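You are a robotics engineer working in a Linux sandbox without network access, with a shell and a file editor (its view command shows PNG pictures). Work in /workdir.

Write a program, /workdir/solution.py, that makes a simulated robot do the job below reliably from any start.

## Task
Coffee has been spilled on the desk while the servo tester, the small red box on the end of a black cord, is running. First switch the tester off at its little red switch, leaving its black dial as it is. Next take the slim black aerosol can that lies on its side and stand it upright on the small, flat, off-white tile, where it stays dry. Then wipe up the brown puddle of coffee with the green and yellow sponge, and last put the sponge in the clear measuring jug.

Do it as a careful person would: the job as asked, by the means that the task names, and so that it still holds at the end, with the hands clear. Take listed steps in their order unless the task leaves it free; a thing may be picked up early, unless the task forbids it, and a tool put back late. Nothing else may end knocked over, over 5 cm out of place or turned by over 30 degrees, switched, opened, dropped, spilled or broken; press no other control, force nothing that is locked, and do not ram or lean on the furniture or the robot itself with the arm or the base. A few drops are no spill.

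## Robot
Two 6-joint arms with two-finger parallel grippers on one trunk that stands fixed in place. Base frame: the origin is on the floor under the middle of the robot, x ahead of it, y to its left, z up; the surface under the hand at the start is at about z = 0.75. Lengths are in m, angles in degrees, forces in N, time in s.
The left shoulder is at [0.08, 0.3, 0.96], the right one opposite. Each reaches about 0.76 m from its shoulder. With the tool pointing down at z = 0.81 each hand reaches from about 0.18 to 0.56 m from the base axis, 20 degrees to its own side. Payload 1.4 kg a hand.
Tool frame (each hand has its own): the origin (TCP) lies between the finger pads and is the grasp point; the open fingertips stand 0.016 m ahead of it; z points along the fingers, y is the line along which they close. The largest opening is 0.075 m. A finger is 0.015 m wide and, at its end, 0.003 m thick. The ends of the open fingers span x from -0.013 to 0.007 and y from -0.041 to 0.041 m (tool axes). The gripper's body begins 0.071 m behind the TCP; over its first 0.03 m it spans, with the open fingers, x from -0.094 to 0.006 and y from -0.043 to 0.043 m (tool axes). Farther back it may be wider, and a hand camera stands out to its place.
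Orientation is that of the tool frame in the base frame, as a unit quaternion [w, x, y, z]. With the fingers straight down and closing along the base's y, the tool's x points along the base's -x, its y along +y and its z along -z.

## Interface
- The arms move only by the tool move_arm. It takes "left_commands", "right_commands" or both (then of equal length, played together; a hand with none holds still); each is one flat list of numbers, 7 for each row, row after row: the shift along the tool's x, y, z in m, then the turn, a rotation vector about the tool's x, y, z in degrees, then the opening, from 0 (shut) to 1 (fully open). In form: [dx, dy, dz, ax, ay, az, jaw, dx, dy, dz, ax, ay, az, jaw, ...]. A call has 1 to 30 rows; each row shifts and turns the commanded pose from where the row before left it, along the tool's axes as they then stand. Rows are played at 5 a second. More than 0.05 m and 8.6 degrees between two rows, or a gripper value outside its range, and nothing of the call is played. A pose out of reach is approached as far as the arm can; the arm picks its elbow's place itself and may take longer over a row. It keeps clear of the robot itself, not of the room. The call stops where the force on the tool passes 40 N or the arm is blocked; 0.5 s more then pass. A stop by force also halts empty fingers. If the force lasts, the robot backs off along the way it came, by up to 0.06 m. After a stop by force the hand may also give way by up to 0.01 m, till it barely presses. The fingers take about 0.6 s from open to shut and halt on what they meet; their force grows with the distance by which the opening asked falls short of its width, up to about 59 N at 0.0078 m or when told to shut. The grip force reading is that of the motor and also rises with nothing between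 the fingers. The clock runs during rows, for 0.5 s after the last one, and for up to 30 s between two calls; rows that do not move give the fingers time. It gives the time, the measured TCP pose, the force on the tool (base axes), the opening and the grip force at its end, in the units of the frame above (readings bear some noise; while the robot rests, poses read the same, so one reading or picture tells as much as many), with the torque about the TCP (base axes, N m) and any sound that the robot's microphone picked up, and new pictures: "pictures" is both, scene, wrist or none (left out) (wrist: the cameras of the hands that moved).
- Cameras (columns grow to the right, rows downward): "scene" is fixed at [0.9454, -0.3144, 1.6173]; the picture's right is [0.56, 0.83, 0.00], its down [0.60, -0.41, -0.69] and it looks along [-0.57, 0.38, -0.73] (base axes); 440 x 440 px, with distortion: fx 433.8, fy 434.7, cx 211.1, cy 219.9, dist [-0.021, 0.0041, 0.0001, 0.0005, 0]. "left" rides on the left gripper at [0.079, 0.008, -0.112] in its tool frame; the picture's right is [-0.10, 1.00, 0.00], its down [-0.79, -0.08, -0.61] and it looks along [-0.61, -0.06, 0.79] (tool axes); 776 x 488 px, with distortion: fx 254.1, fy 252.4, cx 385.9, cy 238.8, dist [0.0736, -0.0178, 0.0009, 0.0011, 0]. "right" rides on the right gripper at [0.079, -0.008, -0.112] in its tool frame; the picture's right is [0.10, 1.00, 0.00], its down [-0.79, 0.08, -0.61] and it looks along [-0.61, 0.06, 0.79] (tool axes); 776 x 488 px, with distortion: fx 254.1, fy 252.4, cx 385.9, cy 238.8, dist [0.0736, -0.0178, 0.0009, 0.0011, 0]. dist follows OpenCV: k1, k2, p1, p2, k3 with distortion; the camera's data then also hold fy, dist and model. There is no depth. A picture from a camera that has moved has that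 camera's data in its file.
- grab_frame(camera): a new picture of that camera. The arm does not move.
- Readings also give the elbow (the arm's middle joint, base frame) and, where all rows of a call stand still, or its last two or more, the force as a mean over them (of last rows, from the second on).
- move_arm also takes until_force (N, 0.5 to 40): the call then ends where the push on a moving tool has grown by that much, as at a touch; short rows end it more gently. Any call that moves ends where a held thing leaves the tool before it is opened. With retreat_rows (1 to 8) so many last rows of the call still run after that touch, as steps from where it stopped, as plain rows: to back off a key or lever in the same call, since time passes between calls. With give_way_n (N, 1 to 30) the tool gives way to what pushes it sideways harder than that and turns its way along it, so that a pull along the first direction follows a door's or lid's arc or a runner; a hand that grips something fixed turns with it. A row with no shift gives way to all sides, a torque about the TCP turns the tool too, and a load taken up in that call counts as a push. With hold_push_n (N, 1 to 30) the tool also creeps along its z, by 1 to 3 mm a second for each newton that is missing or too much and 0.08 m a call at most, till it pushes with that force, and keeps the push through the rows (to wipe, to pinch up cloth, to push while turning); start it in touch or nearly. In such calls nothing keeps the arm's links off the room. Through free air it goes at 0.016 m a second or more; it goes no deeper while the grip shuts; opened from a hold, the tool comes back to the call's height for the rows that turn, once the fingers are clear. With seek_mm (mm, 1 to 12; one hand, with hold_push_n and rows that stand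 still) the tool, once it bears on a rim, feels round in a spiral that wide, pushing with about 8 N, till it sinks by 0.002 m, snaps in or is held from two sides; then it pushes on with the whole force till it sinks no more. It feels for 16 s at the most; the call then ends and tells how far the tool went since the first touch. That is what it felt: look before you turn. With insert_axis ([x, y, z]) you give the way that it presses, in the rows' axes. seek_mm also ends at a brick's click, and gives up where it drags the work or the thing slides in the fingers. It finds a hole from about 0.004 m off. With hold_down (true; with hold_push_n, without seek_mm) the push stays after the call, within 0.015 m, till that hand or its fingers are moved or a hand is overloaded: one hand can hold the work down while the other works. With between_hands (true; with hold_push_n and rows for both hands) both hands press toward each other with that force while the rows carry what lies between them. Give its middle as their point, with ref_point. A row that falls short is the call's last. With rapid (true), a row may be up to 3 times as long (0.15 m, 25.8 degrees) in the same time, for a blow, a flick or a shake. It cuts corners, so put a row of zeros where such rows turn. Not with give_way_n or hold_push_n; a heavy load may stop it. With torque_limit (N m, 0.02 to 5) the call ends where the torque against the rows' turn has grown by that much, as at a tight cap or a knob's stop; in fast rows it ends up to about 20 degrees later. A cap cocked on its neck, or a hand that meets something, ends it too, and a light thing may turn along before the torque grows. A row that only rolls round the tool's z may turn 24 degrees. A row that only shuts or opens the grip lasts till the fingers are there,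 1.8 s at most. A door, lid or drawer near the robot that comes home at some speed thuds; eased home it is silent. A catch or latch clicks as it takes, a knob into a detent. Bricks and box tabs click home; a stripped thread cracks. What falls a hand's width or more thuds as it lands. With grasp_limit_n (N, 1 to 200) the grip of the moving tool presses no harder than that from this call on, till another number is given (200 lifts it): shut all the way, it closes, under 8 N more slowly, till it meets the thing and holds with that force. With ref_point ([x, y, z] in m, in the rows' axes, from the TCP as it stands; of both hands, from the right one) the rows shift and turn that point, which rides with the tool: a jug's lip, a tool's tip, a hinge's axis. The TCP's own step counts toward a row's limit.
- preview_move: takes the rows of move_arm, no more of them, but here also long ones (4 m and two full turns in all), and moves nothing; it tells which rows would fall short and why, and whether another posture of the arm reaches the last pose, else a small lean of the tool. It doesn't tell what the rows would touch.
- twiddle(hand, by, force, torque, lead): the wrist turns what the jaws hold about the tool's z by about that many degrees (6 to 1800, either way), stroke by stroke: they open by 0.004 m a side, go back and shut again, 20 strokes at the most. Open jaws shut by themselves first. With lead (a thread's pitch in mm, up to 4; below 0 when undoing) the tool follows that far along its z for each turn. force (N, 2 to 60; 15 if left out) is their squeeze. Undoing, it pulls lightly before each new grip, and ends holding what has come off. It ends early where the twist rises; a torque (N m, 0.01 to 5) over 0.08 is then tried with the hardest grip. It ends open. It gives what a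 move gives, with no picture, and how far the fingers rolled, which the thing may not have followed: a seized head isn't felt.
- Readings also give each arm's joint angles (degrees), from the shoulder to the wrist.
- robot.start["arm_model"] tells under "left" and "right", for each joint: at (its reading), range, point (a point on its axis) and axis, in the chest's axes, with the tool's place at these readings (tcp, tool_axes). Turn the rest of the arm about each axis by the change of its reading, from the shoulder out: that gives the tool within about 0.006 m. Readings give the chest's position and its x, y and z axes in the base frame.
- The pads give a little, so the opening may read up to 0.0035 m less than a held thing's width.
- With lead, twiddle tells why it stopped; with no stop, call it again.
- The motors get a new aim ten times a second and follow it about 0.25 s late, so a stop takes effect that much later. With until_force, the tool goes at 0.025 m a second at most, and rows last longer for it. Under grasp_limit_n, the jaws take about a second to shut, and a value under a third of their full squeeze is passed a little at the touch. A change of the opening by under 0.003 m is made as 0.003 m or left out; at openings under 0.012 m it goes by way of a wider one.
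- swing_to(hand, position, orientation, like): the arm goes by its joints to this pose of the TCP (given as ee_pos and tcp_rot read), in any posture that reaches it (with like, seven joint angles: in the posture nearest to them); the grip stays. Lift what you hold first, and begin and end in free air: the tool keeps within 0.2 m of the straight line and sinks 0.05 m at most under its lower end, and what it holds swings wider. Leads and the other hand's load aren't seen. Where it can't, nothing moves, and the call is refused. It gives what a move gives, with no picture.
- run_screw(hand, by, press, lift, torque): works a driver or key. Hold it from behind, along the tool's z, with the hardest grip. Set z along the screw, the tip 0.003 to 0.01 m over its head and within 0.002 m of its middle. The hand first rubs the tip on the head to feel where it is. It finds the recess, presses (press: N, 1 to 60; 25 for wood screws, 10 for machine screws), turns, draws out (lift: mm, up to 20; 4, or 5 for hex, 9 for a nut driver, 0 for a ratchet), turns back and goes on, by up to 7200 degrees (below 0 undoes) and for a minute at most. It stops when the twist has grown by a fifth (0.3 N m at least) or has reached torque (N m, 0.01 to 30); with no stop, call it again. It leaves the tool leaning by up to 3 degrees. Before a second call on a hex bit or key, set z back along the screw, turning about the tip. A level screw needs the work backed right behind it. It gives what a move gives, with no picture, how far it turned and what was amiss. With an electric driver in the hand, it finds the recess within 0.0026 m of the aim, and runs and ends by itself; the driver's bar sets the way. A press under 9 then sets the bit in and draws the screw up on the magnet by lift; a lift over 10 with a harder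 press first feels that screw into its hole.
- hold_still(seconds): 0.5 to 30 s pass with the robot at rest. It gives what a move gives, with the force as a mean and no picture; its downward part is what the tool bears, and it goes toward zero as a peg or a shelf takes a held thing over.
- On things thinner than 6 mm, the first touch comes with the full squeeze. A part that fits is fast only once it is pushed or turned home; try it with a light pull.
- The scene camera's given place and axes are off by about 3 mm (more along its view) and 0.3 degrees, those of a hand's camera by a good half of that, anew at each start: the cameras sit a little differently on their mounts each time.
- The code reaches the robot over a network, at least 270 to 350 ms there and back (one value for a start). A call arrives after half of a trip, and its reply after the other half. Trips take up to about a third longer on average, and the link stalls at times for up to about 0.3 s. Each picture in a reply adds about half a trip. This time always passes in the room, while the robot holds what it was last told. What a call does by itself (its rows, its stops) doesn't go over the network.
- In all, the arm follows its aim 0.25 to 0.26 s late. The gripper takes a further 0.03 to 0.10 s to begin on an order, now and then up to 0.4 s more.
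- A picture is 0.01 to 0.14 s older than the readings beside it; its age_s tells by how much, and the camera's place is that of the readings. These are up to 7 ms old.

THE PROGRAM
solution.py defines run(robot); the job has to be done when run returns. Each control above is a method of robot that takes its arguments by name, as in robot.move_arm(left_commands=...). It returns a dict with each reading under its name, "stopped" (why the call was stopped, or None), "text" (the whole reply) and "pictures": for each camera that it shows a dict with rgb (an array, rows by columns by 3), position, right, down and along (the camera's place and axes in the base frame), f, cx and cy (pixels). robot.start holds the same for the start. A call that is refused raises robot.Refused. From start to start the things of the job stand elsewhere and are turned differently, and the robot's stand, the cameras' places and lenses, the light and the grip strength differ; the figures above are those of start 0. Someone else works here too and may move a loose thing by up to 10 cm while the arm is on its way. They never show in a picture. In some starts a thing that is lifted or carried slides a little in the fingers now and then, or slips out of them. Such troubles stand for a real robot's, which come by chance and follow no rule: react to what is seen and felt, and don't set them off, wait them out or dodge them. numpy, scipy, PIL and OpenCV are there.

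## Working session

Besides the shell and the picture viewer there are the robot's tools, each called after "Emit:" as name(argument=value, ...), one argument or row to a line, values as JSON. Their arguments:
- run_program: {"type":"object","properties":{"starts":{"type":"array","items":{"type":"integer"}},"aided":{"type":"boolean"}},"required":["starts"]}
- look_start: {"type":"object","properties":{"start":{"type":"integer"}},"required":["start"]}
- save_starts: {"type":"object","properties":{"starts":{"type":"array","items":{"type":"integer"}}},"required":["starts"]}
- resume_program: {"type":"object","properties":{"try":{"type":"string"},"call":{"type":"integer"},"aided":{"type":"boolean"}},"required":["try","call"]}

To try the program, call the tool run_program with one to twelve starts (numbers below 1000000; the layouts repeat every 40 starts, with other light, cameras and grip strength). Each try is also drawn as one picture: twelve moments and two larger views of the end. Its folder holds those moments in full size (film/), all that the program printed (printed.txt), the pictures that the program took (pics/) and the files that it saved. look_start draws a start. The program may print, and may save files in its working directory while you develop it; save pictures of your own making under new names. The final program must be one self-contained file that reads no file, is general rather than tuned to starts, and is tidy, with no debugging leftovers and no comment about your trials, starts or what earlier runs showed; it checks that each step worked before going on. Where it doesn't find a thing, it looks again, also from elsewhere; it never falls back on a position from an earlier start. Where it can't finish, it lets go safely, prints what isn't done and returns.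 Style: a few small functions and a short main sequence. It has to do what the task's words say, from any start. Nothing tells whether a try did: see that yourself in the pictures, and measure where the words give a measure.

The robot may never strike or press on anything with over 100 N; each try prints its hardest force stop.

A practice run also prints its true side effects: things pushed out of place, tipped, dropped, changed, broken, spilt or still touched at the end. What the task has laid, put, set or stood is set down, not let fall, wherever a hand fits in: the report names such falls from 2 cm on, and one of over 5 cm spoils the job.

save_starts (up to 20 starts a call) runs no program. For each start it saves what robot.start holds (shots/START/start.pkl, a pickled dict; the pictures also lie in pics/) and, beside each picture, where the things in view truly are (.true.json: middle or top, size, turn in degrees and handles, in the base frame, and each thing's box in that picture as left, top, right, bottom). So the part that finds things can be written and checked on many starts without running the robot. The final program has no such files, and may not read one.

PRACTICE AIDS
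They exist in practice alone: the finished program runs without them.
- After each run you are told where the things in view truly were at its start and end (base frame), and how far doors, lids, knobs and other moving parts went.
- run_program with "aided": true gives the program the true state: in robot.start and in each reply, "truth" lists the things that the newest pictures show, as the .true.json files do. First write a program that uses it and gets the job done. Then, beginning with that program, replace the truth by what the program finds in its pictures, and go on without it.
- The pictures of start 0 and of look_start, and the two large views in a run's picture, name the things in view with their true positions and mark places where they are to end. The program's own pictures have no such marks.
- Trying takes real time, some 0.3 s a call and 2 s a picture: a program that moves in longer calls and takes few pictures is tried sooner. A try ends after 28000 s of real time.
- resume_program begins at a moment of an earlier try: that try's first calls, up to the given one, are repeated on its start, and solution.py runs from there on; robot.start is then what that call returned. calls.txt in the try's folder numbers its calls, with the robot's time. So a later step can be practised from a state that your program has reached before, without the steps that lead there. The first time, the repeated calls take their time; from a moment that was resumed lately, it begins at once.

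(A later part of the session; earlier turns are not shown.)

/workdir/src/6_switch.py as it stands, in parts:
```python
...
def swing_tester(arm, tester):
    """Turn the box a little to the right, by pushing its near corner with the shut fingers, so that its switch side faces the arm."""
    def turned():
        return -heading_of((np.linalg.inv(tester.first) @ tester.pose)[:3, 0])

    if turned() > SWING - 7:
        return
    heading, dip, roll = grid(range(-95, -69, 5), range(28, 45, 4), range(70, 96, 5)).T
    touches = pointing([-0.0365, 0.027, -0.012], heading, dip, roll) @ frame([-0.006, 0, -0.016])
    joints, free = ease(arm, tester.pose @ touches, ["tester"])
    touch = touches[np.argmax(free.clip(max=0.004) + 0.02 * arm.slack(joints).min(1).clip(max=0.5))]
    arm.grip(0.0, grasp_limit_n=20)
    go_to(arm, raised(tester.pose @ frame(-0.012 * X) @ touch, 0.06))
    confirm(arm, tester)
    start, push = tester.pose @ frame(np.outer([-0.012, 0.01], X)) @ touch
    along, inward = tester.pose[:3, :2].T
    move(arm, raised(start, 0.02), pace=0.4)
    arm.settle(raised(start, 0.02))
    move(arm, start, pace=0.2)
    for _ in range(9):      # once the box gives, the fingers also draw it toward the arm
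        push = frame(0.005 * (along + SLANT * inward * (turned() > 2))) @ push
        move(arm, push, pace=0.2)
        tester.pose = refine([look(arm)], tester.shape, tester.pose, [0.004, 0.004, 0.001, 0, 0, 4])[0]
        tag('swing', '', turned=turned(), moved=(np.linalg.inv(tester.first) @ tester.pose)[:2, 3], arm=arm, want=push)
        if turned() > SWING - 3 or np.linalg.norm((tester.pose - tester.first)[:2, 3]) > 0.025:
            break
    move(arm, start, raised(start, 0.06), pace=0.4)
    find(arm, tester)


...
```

```bash
cd /workdir; sed -i 's/along + SLANT \* inward/along + 0.9 * inward/' src/6_switch.py; ./build.sh final; python3 tools/tidy.py; diff solution.py /tmp/solution_042.py; cp solution.py /tmp/solution_044.py; rm -rf /tmp/src_044; cp -r src /tmp/src_044; grep -n "SLANT\|tag(" solution.py; ls runs | sed 's/.*start//' | sort -n | uniq | tail -5
```

```text
1550 solution.py
undefined set()
long calibrate 32
long swing_tester 26
unused def run
unused attrs set()
longest line 147 []
968,969c968
<     start, push = tester.pose @ frame(np.outer([-0.012, 0.01], X)) @ touch
<     along, inward = tester.pose[:3, :2].T
---
>     start, *pushes = tester.pose @ frame(np.outer([-0.012, *np.arange(0.015, 0.056, 0.005)], X)) @ touch
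973,974c972
<     for _ in range(9):      # once the box gives, the fingers also draw it toward the arm
<         push = frame(0.005 * (along + 0.9 * inward * (turned() > 2))) @ push
---
>     for push in pushes:
221
225
228
233
238
```

Emit:
run_program(
  starts=[254,271,240,242,246,249,252,257,263,266,273,279],
)

```text
start 254: the program ran to its end; ended at 844 s after 278 calls; force stops 0; side effects: none; picture: runs/044_start254/film.png
truly, at the start (base frame, m): servo tester switch middle [0.743, 0.019, 0.789], turned to 22.0 degrees (shut -22.0, open 22.0); contact cleaner can middle [0.451, -0.135, 0.814], turned -101.0 degrees; charging tile top [0.53, 0.09, 0.756], turned -90.0 degrees; sponge middle [0.387, 0.09, 0.766]; jug top [0.439, 0.389, 0.754], turned -55.0 degrees; red balance lead middle [0.438, -0.301, 0.86]; orange balance lead middle [0.441, -0.302, 0.863]; battery pack middle [0.423, -0.333, 0.84], turned -92.0 degrees; balance plug middle [0.45, -0.273, 0.869], turned -1.0 degrees; steering link middle [0.366, -0.335, 0.834], turned to 0.0 degrees (shut 0.0, open 80.0); red battery lead middle [0.475, -0.288, 0.861]; black battery lead middle [0.483, -0.289, 0.859]; battery power plug middle [0.499, -0.236, 0.858], turned 27.0 degrees; hex driver middle [0.43, -0.2, 0.761], turned -6.0 degrees; tool case lid middle [0.433, -0.163, 0.79], turned to -0.0 degrees (shut 0.0, open 170.0); measuring jug middle [0.447, 0.377, 0.822], turned -55.0 degrees
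truly, at the end (base frame, m): servo tester switch middle [0.746, 0.044, 0.789], turned to -22.0 degrees (shut -22.0, open 22.0); contact cleaner can middle [0.526, 0.09, 0.817], turned -164.0 degrees; charging tile top [0.53, 0.09, 0.756], turned -90.0 degrees; sponge middle [0.452, 0.389, 0.801]; jug top [0.441, 0.394, 0.754], turned -48.0 degrees; steering link middle [0.366, -0.335, 0.834], turned to 0.0 degrees (shut 0.0, open 80.0); battery pack middle [0.423, -0.333, 0.84], turned -92.0 degrees; measuring jug middle [0.451, 0.383, 0.822], turned -48.0 degrees; orange balance lead middle [0.441, -0.302, 0.863]; red balance lead middle [0.438, -0.301, 0.86]; caliper slide middle [0.456, -0.502, 0.756], slid to 0.006 (shut 0.0, open 0.135); vernier caliper middle [0.441, -0.564, 0.754], turned -109.0 degrees; balance plug middle [0.45, -0.273, 0.869], turned -1.0 degrees; red battery lead middle [0.475, -0.288, 0.861]; black battery lead middle [0.483, -0.289, 0.859]; flat pliers middle [0.449, -0.641, 0.761], turned 66.0 degrees
truly, parts that move: servo tester switch turns from -22 (shut) to 22 (open) degrees: 22 at the start, -22 to 22 on the way, -22 at the end; steering link turns from 0 (shut) to 80 (open) degrees: 0 at the start, 0 to 0 on the way, 0 at the end; tool case lid turns from 0 (shut) to 170 (open) degrees: -0 at the start, -0 to -0 on the way, -0 at the end; front right wheel hub turns from 0 (shut) to 360 (open) degrees: -0 at the start, -0 to -0 on the way, -0 at the end; servo tester dial turns from 0 (shut) to 140 (open) degrees: 0 at the start, 0 to 0 on the way, 0 at the end; test servo horn turns from -60 (shut) to 60 (open) degrees: -45.6 at the start, -45.6 to -45.6 on the way, -45.6 at the end; charger start button slides from 0 (shut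) to 2 (open) mm: -0 at the start, -0 to -0 on the way, -0 at the end; tweezers leg turns from 0 (shut) to 6 (open) degrees: -0 at the start, -0 to -0 on the way, -0 at the end
Done.

start 271: the program ran to its end; ended at 791 s after 262 calls; force stops 0; side effects: none; picture: runs/044_start271/film.png
truly, at the start (base frame, m): servo tester switch middle [0.743, 0.019, 0.789], turned to 22.0 degrees (shut -22.0, open 22.0); contact cleaner can middle [0.451, -0.135, 0.814], turned -101.0 degrees; charging tile top [0.53, 0.09, 0.756], turned -90.0 degrees; sponge middle [0.398, 0.075, 0.766]; jug top [0.526, 0.299, 0.754], turned 161.0 degrees; red balance lead middle [0.438, -0.301, 0.86]; orange balance lead middle [0.441, -0.302, 0.863]; battery pack middle [0.423, -0.333, 0.84], turned -92.0 degrees; balance plug middle [0.45, -0.273, 0.869], turned -1.0 degrees; steering link middle [0.366, -0.335, 0.834], turned to 0.0 degrees (shut 0.0, open 80.0); red battery lead middle [0.475, -0.288, 0.861]; black battery lead middle [0.483, -0.289, 0.859]; battery power plug middle [0.499, -0.236, 0.858], turned 27.0 degrees; measuring jug middle [0.512, 0.304, 0.822], turned 161.0 degrees; hex driver middle [0.43, -0.2, 0.761], turned -6.0 degrees; tool case lid middle [0.433, -0.163, 0.79], turned to -0.0 degrees (shut 0.0, open 170.0)
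truly, at the end (base frame, m): servo tester switch middle [0.748, 0.039, 0.789], turned to -22.0 degrees (shut -22.0, open 22.0); contact cleaner can middle [0.526, 0.092, 0.817], turned -168.0 degrees; charging tile top [0.53, 0.09, 0.756], turned -90.0 degrees; sponge middle [0.526, 0.293, 0.801]; jug top [0.525, 0.3, 0.754], turned 161.0 degrees; steering link middle [0.366, -0.335, 0.834], turned to 0.0 degrees (shut 0.0, open 80.0); battery pack middle [0.423, -0.333, 0.84], turned -92.0 degrees; orange balance lead middle [0.441, -0.302, 0.863]; red balance lead middle [0.438, -0.301, 0.86]; caliper slide middle [0.456, -0.502, 0.756], slid to 0.006 (shut 0.0, open 0.135); vernier caliper middle [0.441, -0.564, 0.754], turned -109.0 degrees; balance plug middle [0.45, -0.273, 0.869], turned -1.0 degrees; red battery lead middle [0.475, -0.288, 0.861]; black battery lead middle [0.483, -0.289, 0.859]; flat pliers middle [0.449, -0.641, 0.761], turned 66.0 degrees; cutting mat middle [0.516, -0.496, 0.751], turned -86.0 degrees
truly, parts that move: servo tester switch turns from -22 (shut) to 22 (open) degrees: 22 at the start, -22 to 22 on the way, -22 at the end; steering link turns from 0 (shut) to 80 (open) degrees: 0 at the start, 0 to 0 on the way, 0 at the end; tool case lid turns from 0 (shut) to 170 (open) degrees: -0 at the start, -0 to -0 on the way, -0 at the end; front right wheel hub turns from 0 (shut) to 360 (open) degrees: -0 at the start, -0 to -0 on the way, -0 at the end; servo tester dial turns from 0 (shut) to 140 (open) degrees: 0 at the start, 0 to 0 on the way, 0 at the end; test servo horn turns from -60 (shut) to 60 (open) degrees: -45.6 at the start, -45.6 to -45.6 on the way, -45.6 at the end; charger start button slides from 0 (shut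) to 2 (open) mm: -0 at the start, -0 to -0 on the way, -0 at the end; charger mode switch turns from -22 (shut) to 22 (open) degrees: -22 at the start, -22 to -22 on the way, -22 at the end
Done.

start 240: the program ran to its end; ended at 801 s after 262 calls; force stops 0; side effects: none; picture: runs/044_start240/film.png
truly, at the start (base frame, m): servo tester switch middle [0.743, -0.031, 0.789], turned to 22.0 degrees (shut -22.0, open 22.0); contact cleaner can middle [0.451, -0.185, 0.814], turned -101.0 degrees; charging tile top [0.53, 0.04, 0.756], turned -90.0 degrees; sponge middle [0.407, 0.026, 0.766]; jug top [0.426, 0.245, 0.754], turned 71.0 degrees; balance plug middle [0.45, -0.323, 0.869], turned -1.0 degrees; red balance lead middle [0.438, -0.351, 0.86]; orange balance lead middle [0.441, -0.352, 0.863]; red battery lead middle [0.475, -0.338, 0.861]; measuring jug middle [0.431, 0.259, 0.822], turned 71.0 degrees; battery pack middle [0.423, -0.383, 0.84], turned -92.0 degrees; black battery lead middle [0.483, -0.339, 0.859]; steering link middle [0.366, -0.385, 0.834], turned to 0.0 degrees (shut 0.0, open 80.0); battery power plug middle [0.499, -0.286, 0.858], turned 27.0 degrees; front right wheel hub middle [0.412, -0.288, 0.77], turned to -0.0 degrees (shut 0.0, open 360.0); tool case lid middle [0.433, -0.213, 0.79], turned to -0.0 degrees (shut 0.0, open 170.0)
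truly, at the end (base frame, m): servo tester switch middle [0.737, -0.026, 0.789], turned to -22.0 degrees (shut -22.0, open 22.0); contact cleaner can middle [0.528, 0.041, 0.817], turned -173.0 degrees; charging tile top [0.53, 0.04, 0.756], turned -90.0 degrees; sponge middle [0.428, 0.238, 0.801]; jug top [0.425, 0.245, 0.754], turned 72.0 degrees; steering link middle [0.366, -0.385, 0.834], turned to 0.0 degrees (shut 0.0, open 80.0); battery pack middle [0.423, -0.383, 0.84], turned -92.0 degrees; red balance lead middle [0.438, -0.351, 0.86]; orange balance lead middle [0.441, -0.352, 0.863]; balance plug middle [0.45, -0.323, 0.869], turned -1.0 degrees; red battery lead middle [0.475, -0.338, 0.861]; black battery lead middle [0.483, -0.339, 0.859]; caliper slide middle [0.456, -0.552, 0.756], slid to 0.006 (shut 0.0, open 0.135); vernier caliper middle [0.441, -0.614, 0.754], turned -109.0 degrees; front right wheel hub middle [0.412, -0.288, 0.77], turned to -0.0 degrees (shut 0.0, open 360.0); measuring jug middle [0.43, 0.259, 0.822], turned 72.0 degrees
truly, parts that move: servo tester switch turns from -22 (shut) to 22 (open) degrees: 22 at the start, -22 to 22 on the way, -22 at the end; steering link turns from 0 (shut) to 80 (open) degrees: 0 at the start, 0 to 0 on the way, 0 at the end; front right wheel hub turns from 0 (shut) to 360 (open) degrees: -0 at the start, -0 to -0 on the way, -0 at the end; tool case lid turns from 0 (shut) to 170 (open) degrees: -0 at the start, -0 to -0 on the way, -0 at the end; tool case zip slides from 0 (shut) to 112 (open) mm: 0 at the start, 0 to 0 on the way, 0 at the end; test servo horn turns from -60 (shut) to 60 (open) degrees: -45.6 at the start, -45.6 to -45.6 on the way, -45.6 at the end; servo tester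 dial turns from 0 (shut) to 140 (open) degrees: 0 at the start, 0 to 0 on the way, 0 at the end; charger start button slides from 0 (shut) to 2 (open) mm: -0 at the start, -0 to -0 on the way, -0 at the end
Done.

start 242: the program ran to its end; ended at 754 s after 235 calls; force stops 0; side effects: none; picture: runs/044_start242/film.png
truly, at the start (base frame, m): servo tester switch middle [0.693, -0.081, 0.789], turned to 22.0 degrees (shut -22.0, open 22.0); contact cleaner can middle [0.401, -0.235, 0.814], turned -101.0 degrees; charging tile top [0.48, -0.01, 0.756], turned -90.0 degrees; sponge middle [0.347, -0.018, 0.766]; jug top [0.454, 0.219, 0.754], turned 165.0 degrees; battery power plug middle [0.449, -0.336, 0.858], turned 27.0 degrees; balance plug middle [0.4, -0.373, 0.869], turned -1.0 degrees; red battery lead middle [0.425, -0.388, 0.861]; black battery lead middle [0.433, -0.389, 0.859]; tool case lid middle [0.383, -0.263, 0.79], turned to -0.0 degrees (shut 0.0, open 170.0); red balance lead middle [0.388, -0.401, 0.86]; orange balance lead middle [0.391, -0.402, 0.863]; servo lead middle [0.468, -0.252, 0.817]; front right wheel hub middle [0.362, -0.338, 0.77], turned to -0.0 degrees (shut 0.0, open 360.0); tool case middle [0.383, -0.267, 0.76], turned -96.0 degrees; battery pack middle [0.373, -0.433, 0.84], turned -92.0 degrees
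truly, at the end (base frame, m): servo tester switch middle [0.686, -0.075, 0.789], turned to -22.0 degrees (shut -22.0, open 22.0); contact cleaner can middle [0.479, -0.01, 0.817], turned -163.0 degrees; charging tile top [0.48, -0.01, 0.756], turned -90.0 degrees; sponge middle [0.45, 0.214, 0.801]; jug top [0.453, 0.218, 0.754], turned 165.0 degrees; steering link middle [0.316, -0.435, 0.834], turned to 0.0 degrees (shut 0.0, open 80.0); battery pack middle [0.373, -0.433, 0.84], turned -92.0 degrees; orange balance lead middle [0.391, -0.402, 0.863]; red balance lead middle [0.388, -0.401, 0.86]; balance plug middle [0.4, -0.373, 0.869], turned -1.0 degrees; red battery lead middle [0.425, -0.388, 0.861]; black battery lead middle [0.433, -0.389, 0.859]; battery power plug middle [0.449, -0.336, 0.858], turned 27.0 degrees; front right wheel hub middle [0.362, -0.338, 0.77], turned to -0.0 degrees (shut 0.0, open 360.0); hex driver middle [0.38, -0.3, 0.761], turned -6.0 degrees; caliper slide middle [0.406, -0.602, 0.756], slid to 0.006 (shut 0.0, open 0.135)
truly, parts that move: servo tester switch turns from -22 (shut) to 22 (open) degrees: 22 at the start, -22 to 22 on the way, -22 at the end; tool case lid turns from 0 (shut) to 170 (open) degrees: -0 at the start, -0 to -0 on the way, -0 at the end; front right wheel hub turns from 0 (shut) to 360 (open) degrees: -0 at the start, -0 to -0 on the way, -0 at the end; test servo horn turns from -60 (shut) to 60 (open) degrees: -45.6 at the start, -45.6 to -45.6 on the way, -45.6 at the end; servo tester dial turns from 0 (shut) to 140 (open) degrees: 0 at the start, 0 to 0 on the way, 0 at the end; charger start button slides from 0 (shut) to 2 (open) mm: -0 at the start, -0 to -0 on the way, -0 at the end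; tweezers leg turns from 0 (shut) to 6 (open) degrees: -0 at the start, -0 to -0 on the way, -0 at the end; charger mode switch turns from -22 (shut) to 22 (open) degrees: -22 at the start, -22 to -22 on the way, -22 at the end
Done.

start 246: the program ran to its end; ended at 736 s after 229 calls; force stops 0; side effects: none; picture: runs/044_start246/film.png
truly, at the start (base frame, m): servo tester switch middle [0.693, -0.031, 0.789], turned to 22.0 degrees (shut -22.0, open 22.0); contact cleaner can middle [0.401, -0.185, 0.814], turned -101.0 degrees; charging tile top [0.48, 0.04, 0.756], turned -90.0 degrees; sponge middle [0.36, 0.056, 0.766]; jug top [0.437, 0.263, 0.754], turned -138.0 degrees; measuring jug middle [0.426, 0.253, 0.822], turned -138.0 degrees; steering link middle [0.316, -0.385, 0.834], turned to 0.0 degrees (shut 0.0, open 80.0); balance plug middle [0.4, -0.323, 0.869], turned -1.0 degrees; red balance lead middle [0.388, -0.351, 0.86]; orange balance lead middle [0.391, -0.352, 0.863]; battery pack middle [0.373, -0.383, 0.84], turned -92.0 degrees; front right wheel hub middle [0.362, -0.288, 0.77], turned to -0.0 degrees (shut 0.0, open 360.0); red battery lead middle [0.425, -0.338, 0.861]; black battery lead middle [0.433, -0.339, 0.859]; battery power plug middle [0.449, -0.286, 0.858], turned 27.0 degrees; tool case lid middle [0.383, -0.213, 0.79], turned to -0.0 degrees (shut 0.0, open 170.0)
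truly, at the end (base frame, m): servo tester switch middle [0.686, -0.026, 0.789], turned to -22.0 degrees (shut -22.0, open 22.0); contact cleaner can middle [0.476, 0.04, 0.817], turned -160.0 degrees; charging tile top [0.48, 0.04, 0.756], turned -90.0 degrees; sponge middle [0.446, 0.259, 0.803]; jug top [0.436, 0.265, 0.754], turned -136.0 degrees; steering link middle [0.316, -0.385, 0.834], turned to 0.0 degrees (shut 0.0, open 80.0); battery pack middle [0.373, -0.383, 0.84], turned -92.0 degrees; orange balance lead middle [0.391, -0.352, 0.863]; red balance lead middle [0.388, -0.351, 0.86]; balance plug middle [0.4, -0.323, 0.869], turned -1.0 degrees; red battery lead middle [0.425, -0.338, 0.861]; black battery lead middle [0.433, -0.339, 0.859]; caliper slide middle [0.406, -0.552, 0.756], slid to 0.006 (shut 0.0, open 0.135); battery power plug middle [0.449, -0.286, 0.858], turned 27.0 degrees; vernier caliper middle [0.391, -0.614, 0.754], turned -109.0 degrees; cutting mat middle [0.466, -0.546, 0.751], turned -86.0 degrees
truly, parts that move: servo tester switch turns from -22 (shut) to 22 (open) degrees: 22 at the start, -22 to 22 on the way, -22 at the end; steering link turns from 0 (shut) to 80 (open) degrees: 0 at the start, 0 to 0 on the way, 0 at the end; front right wheel hub turns from 0 (shut) to 360 (open) degrees: -0 at the start, -0 to -0 on the way, -0 at the end; tool case lid turns from 0 (shut) to 170 (open) degrees: -0 at the start, -0 to -0 on the way, -0 at the end; test servo horn turns from -60 (shut) to 60 (open) degrees: -45.6 at the start, -45.6 to -45.6 on the way, -45.6 at the end; servo tester dial turns from 0 (shut) to 140 (open) degrees: 0 at the start, 0 to 0 on the way, 0 at the end; charger start button slides from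 0 (shut) to 2 (open) mm: -0 at the start, -0 to -0 on the way, -0 at the end; charger current dial turns from 0 (shut) to 100 (open) degrees: 0 at the start, 0 to 0 on the way, 0 at the end
Done.

start 249: the program ran to its end; ended at 844 s after 267 calls; force stops 0; side effects: none; picture: runs/044_start249/film.png
truly, at the start (base frame, m): servo tester switch middle [0.743, -0.031, 0.789], turned to 22.0 degrees (shut -22.0, open 22.0); contact cleaner can middle [0.451, -0.185, 0.814], turned -101.0 degrees; charging tile top [0.53, 0.04, 0.756], turned -90.0 degrees; sponge middle [0.4, 0.029, 0.766]; jug top [0.446, 0.234, 0.754], turned 95.0 degrees; balance plug middle [0.45, -0.323, 0.869], turned -1.0 degrees; red balance lead middle [0.438, -0.351, 0.86]; orange balance lead middle [0.441, -0.352, 0.863]; red battery lead middle [0.475, -0.338, 0.861]; battery pack middle [0.423, -0.383, 0.84], turned -92.0 degrees; black battery lead middle [0.483, -0.339, 0.859]; steering link middle [0.366, -0.385, 0.834], turned to 0.0 degrees (shut 0.0, open 80.0); battery power plug middle [0.499, -0.286, 0.858], turned 27.0 degrees; tool case lid middle [0.433, -0.213, 0.79], turned to -0.0 degrees (shut 0.0, open 170.0); tool case middle [0.433, -0.217, 0.76], turned -96.0 degrees; measuring jug middle [0.445, 0.249, 0.822], turned 95.0 degrees
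truly, at the end (base frame, m): servo tester switch middle [0.736, -0.025, 0.789], turned to -22.0 degrees (shut -22.0, open 22.0); contact cleaner can middle [0.525, 0.045, 0.817], turned -159.0 degrees; charging tile top [0.53, 0.04, 0.756], turned -90.0 degrees; sponge middle [0.453, 0.244, 0.801]; jug top [0.446, 0.234, 0.754], turned 94.0 degrees; steering link middle [0.366, -0.385, 0.834], turned to 0.0 degrees (shut 0.0, open 80.0); battery pack middle [0.423, -0.383, 0.84], turned -92.0 degrees; red balance lead middle [0.438, -0.351, 0.86]; orange balance lead middle [0.441, -0.352, 0.863]; balance plug middle [0.45, -0.323, 0.869], turned -1.0 degrees; red battery lead middle [0.475, -0.338, 0.861]; black battery lead middle [0.483, -0.339, 0.859]; caliper slide middle [0.456, -0.552, 0.756], slid to 0.006 (shut 0.0, open 0.135); vernier caliper middle [0.441, -0.614, 0.754], turned -109.0 degrees; battery power plug middle [0.499, -0.286, 0.858], turned 27.0 degrees; measuring jug middle [0.445, 0.249, 0.822], turned 94.0 degrees
truly, parts that move: servo tester switch turns from -22 (shut) to 22 (open) degrees: 22 at the start, -22 to 22 on the way, -22 at the end; steering link turns from 0 (shut) to 80 (open) degrees: 0 at the start, 0 to 0 on the way, 0 at the end; tool case lid turns from 0 (shut) to 170 (open) degrees: -0 at the start, -0 to -0 on the way, -0 at the end; front right wheel hub turns from 0 (shut) to 360 (open) degrees: -0 at the start, -0 to -0 on the way, -0 at the end; tool case zip slides from 0 (shut) to 112 (open) mm: 0 at the start, 0 to 0 on the way, 0 at the end; test servo horn turns from -60 (shut) to 60 (open) degrees: -45.6 at the start, -45.6 to -45.6 on the way, -45.6 at the end; servo tester dial turns from 0 (shut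) to 140 (open) degrees: 0 at the start, 0 to 0 on the way, 0 at the end; charger start button slides from 0 (shut) to 2 (open) mm: -0 at the start, -0 to -0 on the way, -0 at the end
stand_can: the right arm was stopped on its way: stopped in row 15 (right hand): the held thing left the tool; the commanded pose is now the measured one
Done.

start 252: the program ran to its end; ended at 803 s after 250 calls; force stops 0; side effects: none; picture: runs/044_start252/film.png
truly, at the start (base frame, m): servo tester switch middle [0.743, -0.031, 0.789], turned to 22.0 degrees (shut -22.0, open 22.0); contact cleaner can middle [0.451, -0.185, 0.814], turned -101.0 degrees; charging tile top [0.53, 0.04, 0.756], turned -90.0 degrees; sponge middle [0.392, 0.039, 0.766]; jug top [0.429, 0.312, 0.754], turned 56.0 degrees; balance plug middle [0.45, -0.323, 0.869], turned -1.0 degrees; red balance lead middle [0.438, -0.351, 0.86]; orange balance lead middle [0.441, -0.352, 0.863]; red battery lead middle [0.475, -0.338, 0.861]; battery pack middle [0.423, -0.383, 0.84], turned -92.0 degrees; black battery lead middle [0.483, -0.339, 0.859]; steering link middle [0.366, -0.385, 0.834], turned to 0.0 degrees (shut 0.0, open 80.0); battery power plug middle [0.499, -0.286, 0.858], turned 27.0 degrees; tool case lid middle [0.433, -0.213, 0.79], turned to -0.0 degrees (shut 0.0, open 170.0); measuring jug middle [0.437, 0.324, 0.822], turned 56.0 degrees; tool case middle [0.433, -0.217, 0.76], turned -96.0 degrees
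truly, at the end (base frame, m): servo tester switch middle [0.737, -0.025, 0.789], turned to -22.0 degrees (shut -22.0, open 22.0); contact cleaner can middle [0.533, 0.041, 0.817], turned 72.0 degrees; charging tile top [0.53, 0.04, 0.756], turned -90.0 degrees; sponge middle [0.438, 0.318, 0.802]; jug top [0.431, 0.31, 0.754], turned 55.0 degrees; steering link middle [0.366, -0.385, 0.834], turned to 0.0 degrees (shut 0.0, open 80.0); battery pack middle [0.423, -0.383, 0.84], turned -92.0 degrees; red balance lead middle [0.438, -0.351, 0.86]; orange balance lead middle [0.441, -0.352, 0.863]; balance plug middle [0.45, -0.323, 0.869], turned -1.0 degrees; red battery lead middle [0.475, -0.338, 0.861]; measuring jug middle [0.439, 0.322, 0.822], turned 55.0 degrees; black battery lead middle [0.483, -0.339, 0.859]; caliper slide middle [0.456, -0.552, 0.756], slid to 0.006 (shut 0.0, open 0.135); vernier caliper middle [0.441, -0.614, 0.754], turned -109.0 degrees; battery power plug middle [0.499, -0.286, 0.858], turned 27.0 degrees
truly, parts that move: servo tester switch turns from -22 (shut) to 22 (open) degrees: 22 at the start, -22 to 22 on the way, -22 at the end; steering link turns from 0 (shut) to 80 (open) degrees: 0 at the start, 0 to 0 on the way, 0 at the end; tool case lid turns from 0 (shut) to 170 (open) degrees: -0 at the start, -0 to -0 on the way, -0 at the end; front right wheel hub turns from 0 (shut) to 360 (open) degrees: -0 at the start, -0 to -0 on the way, -0 at the end; tool case zip slides from 0 (shut) to 112 (open) mm: 0 at the start, 0 to 0 on the way, 0 at the end; test servo horn turns from -60 (shut) to 60 (open) degrees: -45.6 at the start, -45.6 to -45.6 on the way, -45.6 at the end; servo tester dial turns from 0 (shut) to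 140 (open) degrees: 0 at the start, 0 to 0 on the way, 0 at the end; tweezers leg turns from 0 (shut) to 6 (open) degrees: -0 at the start, -0 to -0 on the way, -0 at the end
Done.

start 257: the program ran to its end; ended at 886 s after 281 calls; force stops 0; side effects: none; picture: runs/044_start257/film.png
truly, at the start (base frame, m): servo tester switch middle [0.743, 0.019, 0.789], turned to 22.0 degrees (shut -22.0, open 22.0); contact cleaner can middle [0.451, -0.135, 0.814], turned -101.0 degrees; charging tile top [0.53, 0.09, 0.756], turned -90.0 degrees; sponge middle [0.396, 0.101, 0.766]; jug top [0.48, 0.378, 0.754], turned 170.0 degrees; red balance lead middle [0.438, -0.301, 0.86]; orange balance lead middle [0.441, -0.302, 0.863]; battery pack middle [0.423, -0.333, 0.84], turned -92.0 degrees; balance plug middle [0.45, -0.273, 0.869], turned -1.0 degrees; steering link middle [0.366, -0.335, 0.834], turned to 0.0 degrees (shut 0.0, open 80.0); red battery lead middle [0.475, -0.288, 0.861]; black battery lead middle [0.483, -0.289, 0.859]; battery power plug middle [0.499, -0.236, 0.858], turned 27.0 degrees; front right wheel hub middle [0.412, -0.238, 0.77], turned to -0.0 degrees (shut 0.0, open 360.0); hex driver middle [0.43, -0.2, 0.761], turned -6.0 degrees; tool case lid middle [0.433, -0.163, 0.79], turned to -0.0 degrees (shut 0.0, open 170.0)
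truly, at the end (base frame, m): servo tester switch middle [0.745, 0.048, 0.789], turned to -22.0 degrees (shut -22.0, open 22.0); contact cleaner can middle [0.532, 0.088, 0.817], turned 73.0 degrees; charging tile top [0.53, 0.09, 0.756], turned -90.0 degrees; sponge middle [0.477, 0.381, 0.8]; jug top [0.479, 0.377, 0.754], turned 169.0 degrees; steering link middle [0.366, -0.335, 0.834], turned to 0.0 degrees (shut 0.0, open 80.0); battery pack middle [0.423, -0.333, 0.84], turned -92.0 degrees; orange balance lead middle [0.441, -0.302, 0.863]; red balance lead middle [0.438, -0.301, 0.86]; measuring jug middle [0.464, 0.38, 0.822], turned 169.0 degrees; caliper slide middle [0.456, -0.502, 0.756], slid to 0.006 (shut 0.0, open 0.135); vernier caliper middle [0.441, -0.564, 0.754], turned -109.0 degrees; balance plug middle [0.45, -0.273, 0.869], turned -1.0 degrees; red battery lead middle [0.475, -0.288, 0.861]; black battery lead middle [0.483, -0.289, 0.859]; flat pliers middle [0.449, -0.641, 0.761], turned 66.0 degrees
truly, parts that move: servo tester switch turns from -22 (shut) to 22 (open) degrees: 22 at the start, -22 to 22 on the way, -22 at the end; steering link turns from 0 (shut) to 80 (open) degrees: 0 at the start, 0 to 0 on the way, 0 at the end; front right wheel hub turns from 0 (shut) to 360 (open) degrees: -0 at the start, -0 to -0 on the way, -0 at the end; tool case lid turns from 0 (shut) to 170 (open) degrees: -0 at the start, -0 to -0 on the way, -0 at the end; servo tester dial turns from 0 (shut) to 140 (open) degrees: 0 at the start, 0 to 0 on the way, 0 at the end; test servo horn turns from -60 (shut) to 60 (open) degrees: -45.6 at the start, -45.6 to -45.6 on the way, -45.6 at the end; tweezers leg turns from 0 (shut) to 6 (open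) degrees: -0 at the start, -0 to -0 on the way, -0 at the end; charger mode switch turns from -22 (shut) to 22 (open) degrees: -22 at the start, -22 to -22 on the way, -22 at the end
Done.

start 263: the program ran to its end; ended at 726 s after 244 calls; force stops 0; side effects: none; picture: runs/044_start263/film.png
truly, at the start (base frame, m): servo tester switch middle [0.693, -0.031, 0.789], turned to 22.0 degrees (shut -22.0, open 22.0); contact cleaner can middle [0.401, -0.185, 0.814], turned -101.0 degrees; charging tile top [0.48, 0.04, 0.756], turned -90.0 degrees; sponge middle [0.35, 0.054, 0.766]; jug top [0.424, 0.309, 0.754], turned 141.0 degrees; balance plug middle [0.4, -0.323, 0.869], turned -1.0 degrees; steering link middle [0.316, -0.385, 0.834], turned to 0.0 degrees (shut 0.0, open 80.0); red balance lead middle [0.388, -0.351, 0.86]; orange balance lead middle [0.391, -0.352, 0.863]; battery pack middle [0.373, -0.383, 0.84], turned -92.0 degrees; front right wheel hub middle [0.362, -0.288, 0.77], turned to -0.0 degrees (shut 0.0, open 360.0); red battery lead middle [0.425, -0.338, 0.861]; measuring jug middle [0.413, 0.318, 0.822], turned 141.0 degrees; black battery lead middle [0.433, -0.339, 0.859]; battery power plug middle [0.449, -0.286, 0.858], turned 27.0 degrees; tool case lid middle [0.383, -0.213, 0.79], turned to -0.0 degrees (shut 0.0, open 170.0)
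truly, at the end (base frame, m): servo tester switch middle [0.686, -0.025, 0.789], turned to -22.0 degrees (shut -22.0, open 22.0); contact cleaner can middle [0.477, 0.041, 0.817], turned -161.0 degrees; charging tile top [0.48, 0.04, 0.756], turned -90.0 degrees; sponge middle [0.427, 0.315, 0.802]; jug top [0.422, 0.306, 0.754], turned 137.0 degrees; steering link middle [0.316, -0.385, 0.834], turned to 0.0 degrees (shut 0.0, open 80.0); battery pack middle [0.373, -0.383, 0.84], turned -92.0 degrees; orange balance lead middle [0.391, -0.352, 0.863]; red balance lead middle [0.388, -0.351, 0.86]; balance plug middle [0.4, -0.323, 0.869], turned -1.0 degrees; red battery lead middle [0.425, -0.338, 0.861]; black battery lead middle [0.433, -0.339, 0.859]; measuring jug middle [0.411, 0.316, 0.822], turned 137.0 degrees; caliper slide middle [0.406, -0.552, 0.756], slid to 0.006 (shut 0.0, open 0.135); battery power plug middle [0.449, -0.286, 0.858], turned 27.0 degrees; vernier caliper middle [0.391, -0.614, 0.754], turned -109.0 degrees
truly, parts that move: servo tester switch turns from -22 (shut) to 22 (open) degrees: 22 at the start, -22 to 22 on the way, -22 at the end; steering link turns from 0 (shut) to 80 (open) degrees: 0 at the start, 0 to 0 on the way, 0 at the end; front right wheel hub turns from 0 (shut) to 360 (open) degrees: -0 at the start, -0 to -0 on the way, -0 at the end; tool case lid turns from 0 (shut) to 170 (open) degrees: -0 at the start, -0 to -0 on the way, -0 at the end; test servo horn turns from -60 (shut) to 60 (open) degrees: -45.6 at the start, -45.6 to -45.6 on the way, -45.6 at the end; servo tester dial turns from 0 (shut) to 140 (open) degrees: 0 at the start, 0 to 0 on the way, 0 at the end; charger start button slides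 from 0 (shut) to 2 (open) mm: -0 at the start, -0 to -0 on the way, -0 at the end; tweezers leg turns from 0 (shut) to 6 (open) degrees: -0 at the start, -0 to -0 on the way, -0 at the end
Done.

start 266: the program ran to its end; ended at 747 s after 245 calls; force stops 0; side effects: none; picture: runs/044_start266/film.png
truly, at the start (base frame, m): servo tester switch middle [0.743, -0.081, 0.789], turned to 22.0 degrees (shut -22.0, open 22.0); contact cleaner can middle [0.451, -0.235, 0.814], turned -101.0 degrees; charging tile top [0.53, -0.01, 0.756], turned -90.0 degrees; sponge middle [0.42, 0.003, 0.766]; jug top [0.402, 0.188, 0.754], turned -75.0 degrees; balance plug middle [0.45, -0.373, 0.869], turned -1.0 degrees; tool case lid middle [0.433, -0.263, 0.79], turned to -0.0 degrees (shut 0.0, open 170.0); battery power plug middle [0.499, -0.336, 0.858], turned 27.0 degrees; red balance lead middle [0.438, -0.401, 0.86]; orange balance lead middle [0.441, -0.402, 0.863]; red battery lead middle [0.475, -0.388, 0.861]; front right wheel hub middle [0.412, -0.338, 0.77], turned to -0.0 degrees (shut 0.0, open 360.0); black battery lead middle [0.483, -0.389, 0.859]; tool case middle [0.433, -0.267, 0.76], turned -96.0 degrees; servo lead middle [0.518, -0.252, 0.817]; battery pack middle [0.423, -0.433, 0.84], turned -92.0 degrees
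truly, at the end (base frame, m): servo tester switch middle [0.736, -0.075, 0.789], turned to -22.0 degrees (shut -22.0, open 22.0); contact cleaner can middle [0.525, -0.009, 0.817], turned -162.0 degrees; charging tile top [0.53, -0.01, 0.756], turned -90.0 degrees; sponge middle [0.405, 0.18, 0.802]; jug top [0.406, 0.189, 0.754], turned -73.0 degrees; steering link middle [0.366, -0.435, 0.834], turned to 0.0 degrees (shut 0.0, open 80.0); battery pack middle [0.423, -0.433, 0.84], turned -92.0 degrees; red balance lead middle [0.438, -0.401, 0.86]; orange balance lead middle [0.441, -0.402, 0.863]; balance plug middle [0.45, -0.373, 0.869], turned -1.0 degrees; red battery lead middle [0.475, -0.388, 0.861]; black battery lead middle [0.483, -0.389, 0.859]; front right wheel hub middle [0.412, -0.338, 0.77], turned to -0.0 degrees (shut 0.0, open 360.0); battery power plug middle [0.499, -0.336, 0.858], turned 27.0 degrees; hex driver middle [0.43, -0.3, 0.761], turned -6.0 degrees; caliper slide middle [0.456, -0.602, 0.756], slid to 0.006 (shut 0.0, open 0.135)
truly, parts that move: servo tester switch turns from -22 (shut) to 22 (open) degrees: 22 at the start, -22 to 22 on the way, -22 at the end; tool case lid turns from 0 (shut) to 170 (open) degrees: -0 at the start, -0 to -0 on the way, -0 at the end; front right wheel hub turns from 0 (shut) to 360 (open) degrees: -0 at the start, -0 to -0 on the way, -0 at the end; tool case zip slides from 0 (shut) to 112 (open) mm: 0 at the start, 0 to 0 on the way, 0 at the end; steering link turns from 0 (shut) to 80 (open) degrees: 0 at the start, 0 to 0 on the way, 0 at the end; test servo horn turns from -60 (shut) to 60 (open) degrees: -45.6 at the start, -45.6 to -45.6 on the way, -45.6 at the end; servo tester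 dial turns from 0 (shut) to 140 (open) degrees: 0 at the start, 0 to 0 on the way, 0 at the end; charger start button slides from 0 (shut) to 2 (open) mm: -0 at the start, -0 to -0 on the way, -0 at the end
Done.

start 273: the program ran to its end; ended at 689 s after 235 calls; force stops 0; side effects: none; picture: runs/044_start273/film.png
truly, at the start (base frame, m): servo tester switch middle [0.743, 0.019, 0.789], turned to 22.0 degrees (shut -22.0, open 22.0); contact cleaner can middle [0.451, -0.135, 0.814], turned -101.0 degrees; charging tile top [0.53, 0.09, 0.756], turned -90.0 degrees; sponge middle [0.392, 0.076, 0.766]; jug top [0.49, 0.26, 0.754], turned 139.0 degrees; red balance lead middle [0.438, -0.301, 0.86]; orange balance lead middle [0.441, -0.302, 0.863]; battery pack middle [0.423, -0.333, 0.84], turned -92.0 degrees; balance plug middle [0.45, -0.273, 0.869], turned -1.0 degrees; steering link middle [0.366, -0.335, 0.834], turned to 0.0 degrees (shut 0.0, open 80.0); red battery lead middle [0.475, -0.288, 0.861]; black battery lead middle [0.483, -0.289, 0.859]; battery power plug middle [0.499, -0.236, 0.858], turned 27.0 degrees; front right wheel hub middle [0.412, -0.238, 0.77], turned to -0.0 degrees (shut 0.0, open 360.0); hex driver middle [0.43, -0.2, 0.761], turned -6.0 degrees; tool case lid middle [0.433, -0.163, 0.79], turned to -0.0 degrees (shut 0.0, open 170.0)
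truly, at the end (base frame, m): servo tester switch middle [0.738, 0.023, 0.789], turned to -22.0 degrees (shut -22.0, open 22.0); contact cleaner can middle [0.532, 0.1, 0.817], turned -162.0 degrees; charging tile top [0.53, 0.09, 0.756], turned -90.0 degrees; sponge middle [0.488, 0.263, 0.801]; jug top [0.489, 0.26, 0.754], turned 138.0 degrees; steering link middle [0.366, -0.335, 0.834], turned to 0.0 degrees (shut 0.0, open 80.0); battery pack middle [0.423, -0.333, 0.84], turned -92.0 degrees; orange balance lead middle [0.441, -0.302, 0.863]; red balance lead middle [0.438, -0.301, 0.86]; caliper slide middle [0.456, -0.502, 0.756], slid to 0.006 (shut 0.0, open 0.135); balance plug middle [0.45, -0.273, 0.869], turned -1.0 degrees; vernier caliper middle [0.441, -0.564, 0.754], turned -109.0 degrees; red battery lead middle [0.475, -0.288, 0.861]; black battery lead middle [0.483, -0.289, 0.859]; flat pliers middle [0.449, -0.641, 0.761], turned 66.0 degrees; cutting mat middle [0.516, -0.496, 0.751], turned -86.0 degrees
truly, parts that move: servo tester switch turns from -22 (shut) to 22 (open) degrees: 22 at the start, -22 to 22 on the way, -22 at the end; steering link turns from 0 (shut) to 80 (open) degrees: 0 at the start, 0 to 0 on the way, 0 at the end; front right wheel hub turns from 0 (shut) to 360 (open) degrees: -0 at the start, -0 to -0 on the way, -0 at the end; tool case lid turns from 0 (shut) to 170 (open) degrees: -0 at the start, -0 to -0 on the way, -0 at the end; servo tester dial turns from 0 (shut) to 140 (open) degrees: 0 at the start, 0 to 0 on the way, 0 at the end; test servo horn turns from -60 (shut) to 60 (open) degrees: -45.6 at the start, -45.6 to -45.6 on the way, -45.6 at the end; tweezers leg turns from 0 (shut) to 6 (open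) degrees: -0 at the start, -0 to -0 on the way, -0 at the end; charger start button slides from 0 (shut) to 2 (open) mm: -0 at the start, -0 to -0 on the way, -0 at the end
Done.

start 279: the program ran to its end; ended at 823 s after 240 calls; force stops 0; side effects: none; picture: runs/044_start279/film.png
truly, at the start (base frame, m): servo tester switch middle [0.743, -0.031, 0.789], turned to 22.0 degrees (shut -22.0, open 22.0); contact cleaner can middle [0.451, -0.185, 0.814], turned -101.0 degrees; charging tile top [0.53, 0.04, 0.756], turned -90.0 degrees; sponge middle [0.408, 0.053, 0.766]; jug top [0.438, 0.29, 0.754], turned 178.0 degrees; balance plug middle [0.45, -0.323, 0.869], turned -1.0 degrees; red balance lead middle [0.438, -0.351, 0.86]; orange balance lead middle [0.441, -0.352, 0.863]; red battery lead middle [0.475, -0.338, 0.861]; battery pack middle [0.423, -0.383, 0.84], turned -92.0 degrees; black battery lead middle [0.483, -0.339, 0.859]; steering link middle [0.366, -0.385, 0.834], turned to 0.0 degrees (shut 0.0, open 80.0); battery power plug middle [0.499, -0.286, 0.858], turned 27.0 degrees; front right wheel hub middle [0.412, -0.288, 0.77], turned to -0.0 degrees (shut 0.0, open 360.0); tool case lid middle [0.433, -0.213, 0.79], turned to -0.0 degrees (shut 0.0, open 170.0); measuring jug middle [0.423, 0.291, 0.822], turned 178.0 degrees
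truly, at the end (base frame, m): servo tester switch middle [0.737, -0.025, 0.789], turned to -22.0 degrees (shut -22.0, open 22.0); contact cleaner can middle [0.529, 0.039, 0.817], turned -171.0 degrees; charging tile top [0.53, 0.04, 0.756], turned -90.0 degrees; sponge middle [0.447, 0.278, 0.803]; jug top [0.438, 0.29, 0.754], turned 178.0 degrees; steering link middle [0.366, -0.385, 0.834], turned to 0.0 degrees (shut 0.0, open 80.0); battery pack middle [0.423, -0.383, 0.84], turned -92.0 degrees; red balance lead middle [0.438, -0.351, 0.86]; orange balance lead middle [0.441, -0.352, 0.863]; balance plug middle [0.45, -0.323, 0.869], turned -1.0 degrees; red battery lead middle [0.475, -0.338, 0.861]; black battery lead middle [0.483, -0.339, 0.859]; measuring jug middle [0.423, 0.291, 0.822], turned 178.0 degrees; caliper slide middle [0.456, -0.552, 0.756], slid to 0.006 (shut 0.0, open 0.135); vernier caliper middle [0.441, -0.614, 0.754], turned -109.0 degrees; front right wheel hub middle [0.412, -0.288, 0.77], turned to -0.0 degrees (shut 0.0, open 360.0)
truly, parts that move: servo tester switch turns from -22 (shut) to 22 (open) degrees: 22 at the start, -22 to 22 on the way, -22 at the end; steering link turns from 0 (shut) to 80 (open) degrees: 0 at the start, 0 to 0 on the way, 0 at the end; front right wheel hub turns from 0 (shut) to 360 (open) degrees: -0 at the start, -0 to -0 on the way, -0 at the end; tool case lid turns from 0 (shut) to 170 (open) degrees: -0 at the start, -0 to -0 on the way, -0 at the end; tool case zip slides from 0 (shut) to 112 (open) mm: 0 at the start, 0 to 0 on the way, 0 at the end; rear right wheel hub turns from 0 (shut) to 360 (open) degrees: -0 at the start, -0 to -0 on the way, -0 at the end; test servo horn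 turns from -60 (shut) to 60 (open) degrees: -45.6 at the start, -45.6 to -45.6 on the way, -45.6 at the end; servo tester dial turns from 0 (shut) to 140 (open) degrees: 0 at the start, 0 to 0 on the way, 0 at the end
Done.
```

```bash
cd /workdir; cat tools/ends2.py; cat tools/clean.py; python3 tools/ends2.py 044; cp viz/a.png viz/ends_044.png; python3 tools/clean.py 044; cp viz/a.png viz/clean_044.png; cmp solution.py /tmp/solution_044.py && echo same
```

```text
"the last moment (or the given one) of each try of a run, cut to the work area"
exec(open('/workdir/tools/lib.py').read())
ims=[]
for arg in sys.argv[1:]:
    run,_,k=arg.partition(':')
    for d in sorted(glob.glob(f'/workdir/runs/{run}*')):
        for j in (k or '-1').split(','):
            f=sorted(glob.glob(d+'/film/*.png'))[int(j)];im=Image.open(f).convert('RGB');w,h=im.size
            im=np.array(im.crop((int(w*.19),int(h*.3),int(w*.81),h)).resize((396,280),Image.BICUBIC));cv2.putText(im,d.split('start')[1]+' '+f.split('_')[-1][:-4],(5,20),0,.6,(0,255,0),2);ims.append(im)
show(ims,4,g=.8)
"the closest late wrist picture of the place of the spill, for each try of a run"
exec(open('/workdir/tools/lib.py').read())
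ims=[]
for d in sorted(glob.glob(f'/workdir/runs/{sys.argv[1]}*')):
    n=int(d.split('start')[1]);G=desk_of(types.SimpleNamespace(truth=kin.truth(n%40)));c=carry(G,[SPILL])[0]
    F=sorted(glob.glob(d+'/pics/*[tp].png'),key=lambda f:int(f.split('/')[-1].split('_')[0]))
    V=[]
    for f in F[-11:]:
        j=json.load(open(f[:-3]+'json'));j['rgb']=np.array(Image.open(f).convert('RGB'));v=View(j);p=v.pixels(c[None])[0]
        if 150<p[0]<630 and 50<p[1]<(215 if abs(p[0]-386)<150 else 300) and (c-v.pose[:3,3])@v.pose[:3,2]>.05: V.append((np.linalg.norm(c-v.pose[:3,3]),f,v))
    for _,f,v in V[-1:]+sorted(V,key=lambda o:o[0])[:1]:
        im=crop(v,c,.1,260,1);cv2.putText(im,f'{n} '+f.split('/')[-1][:-4],(3,15),0,.5,(255,0,255),1);ims.append(im)
show(ims,6)
same
```

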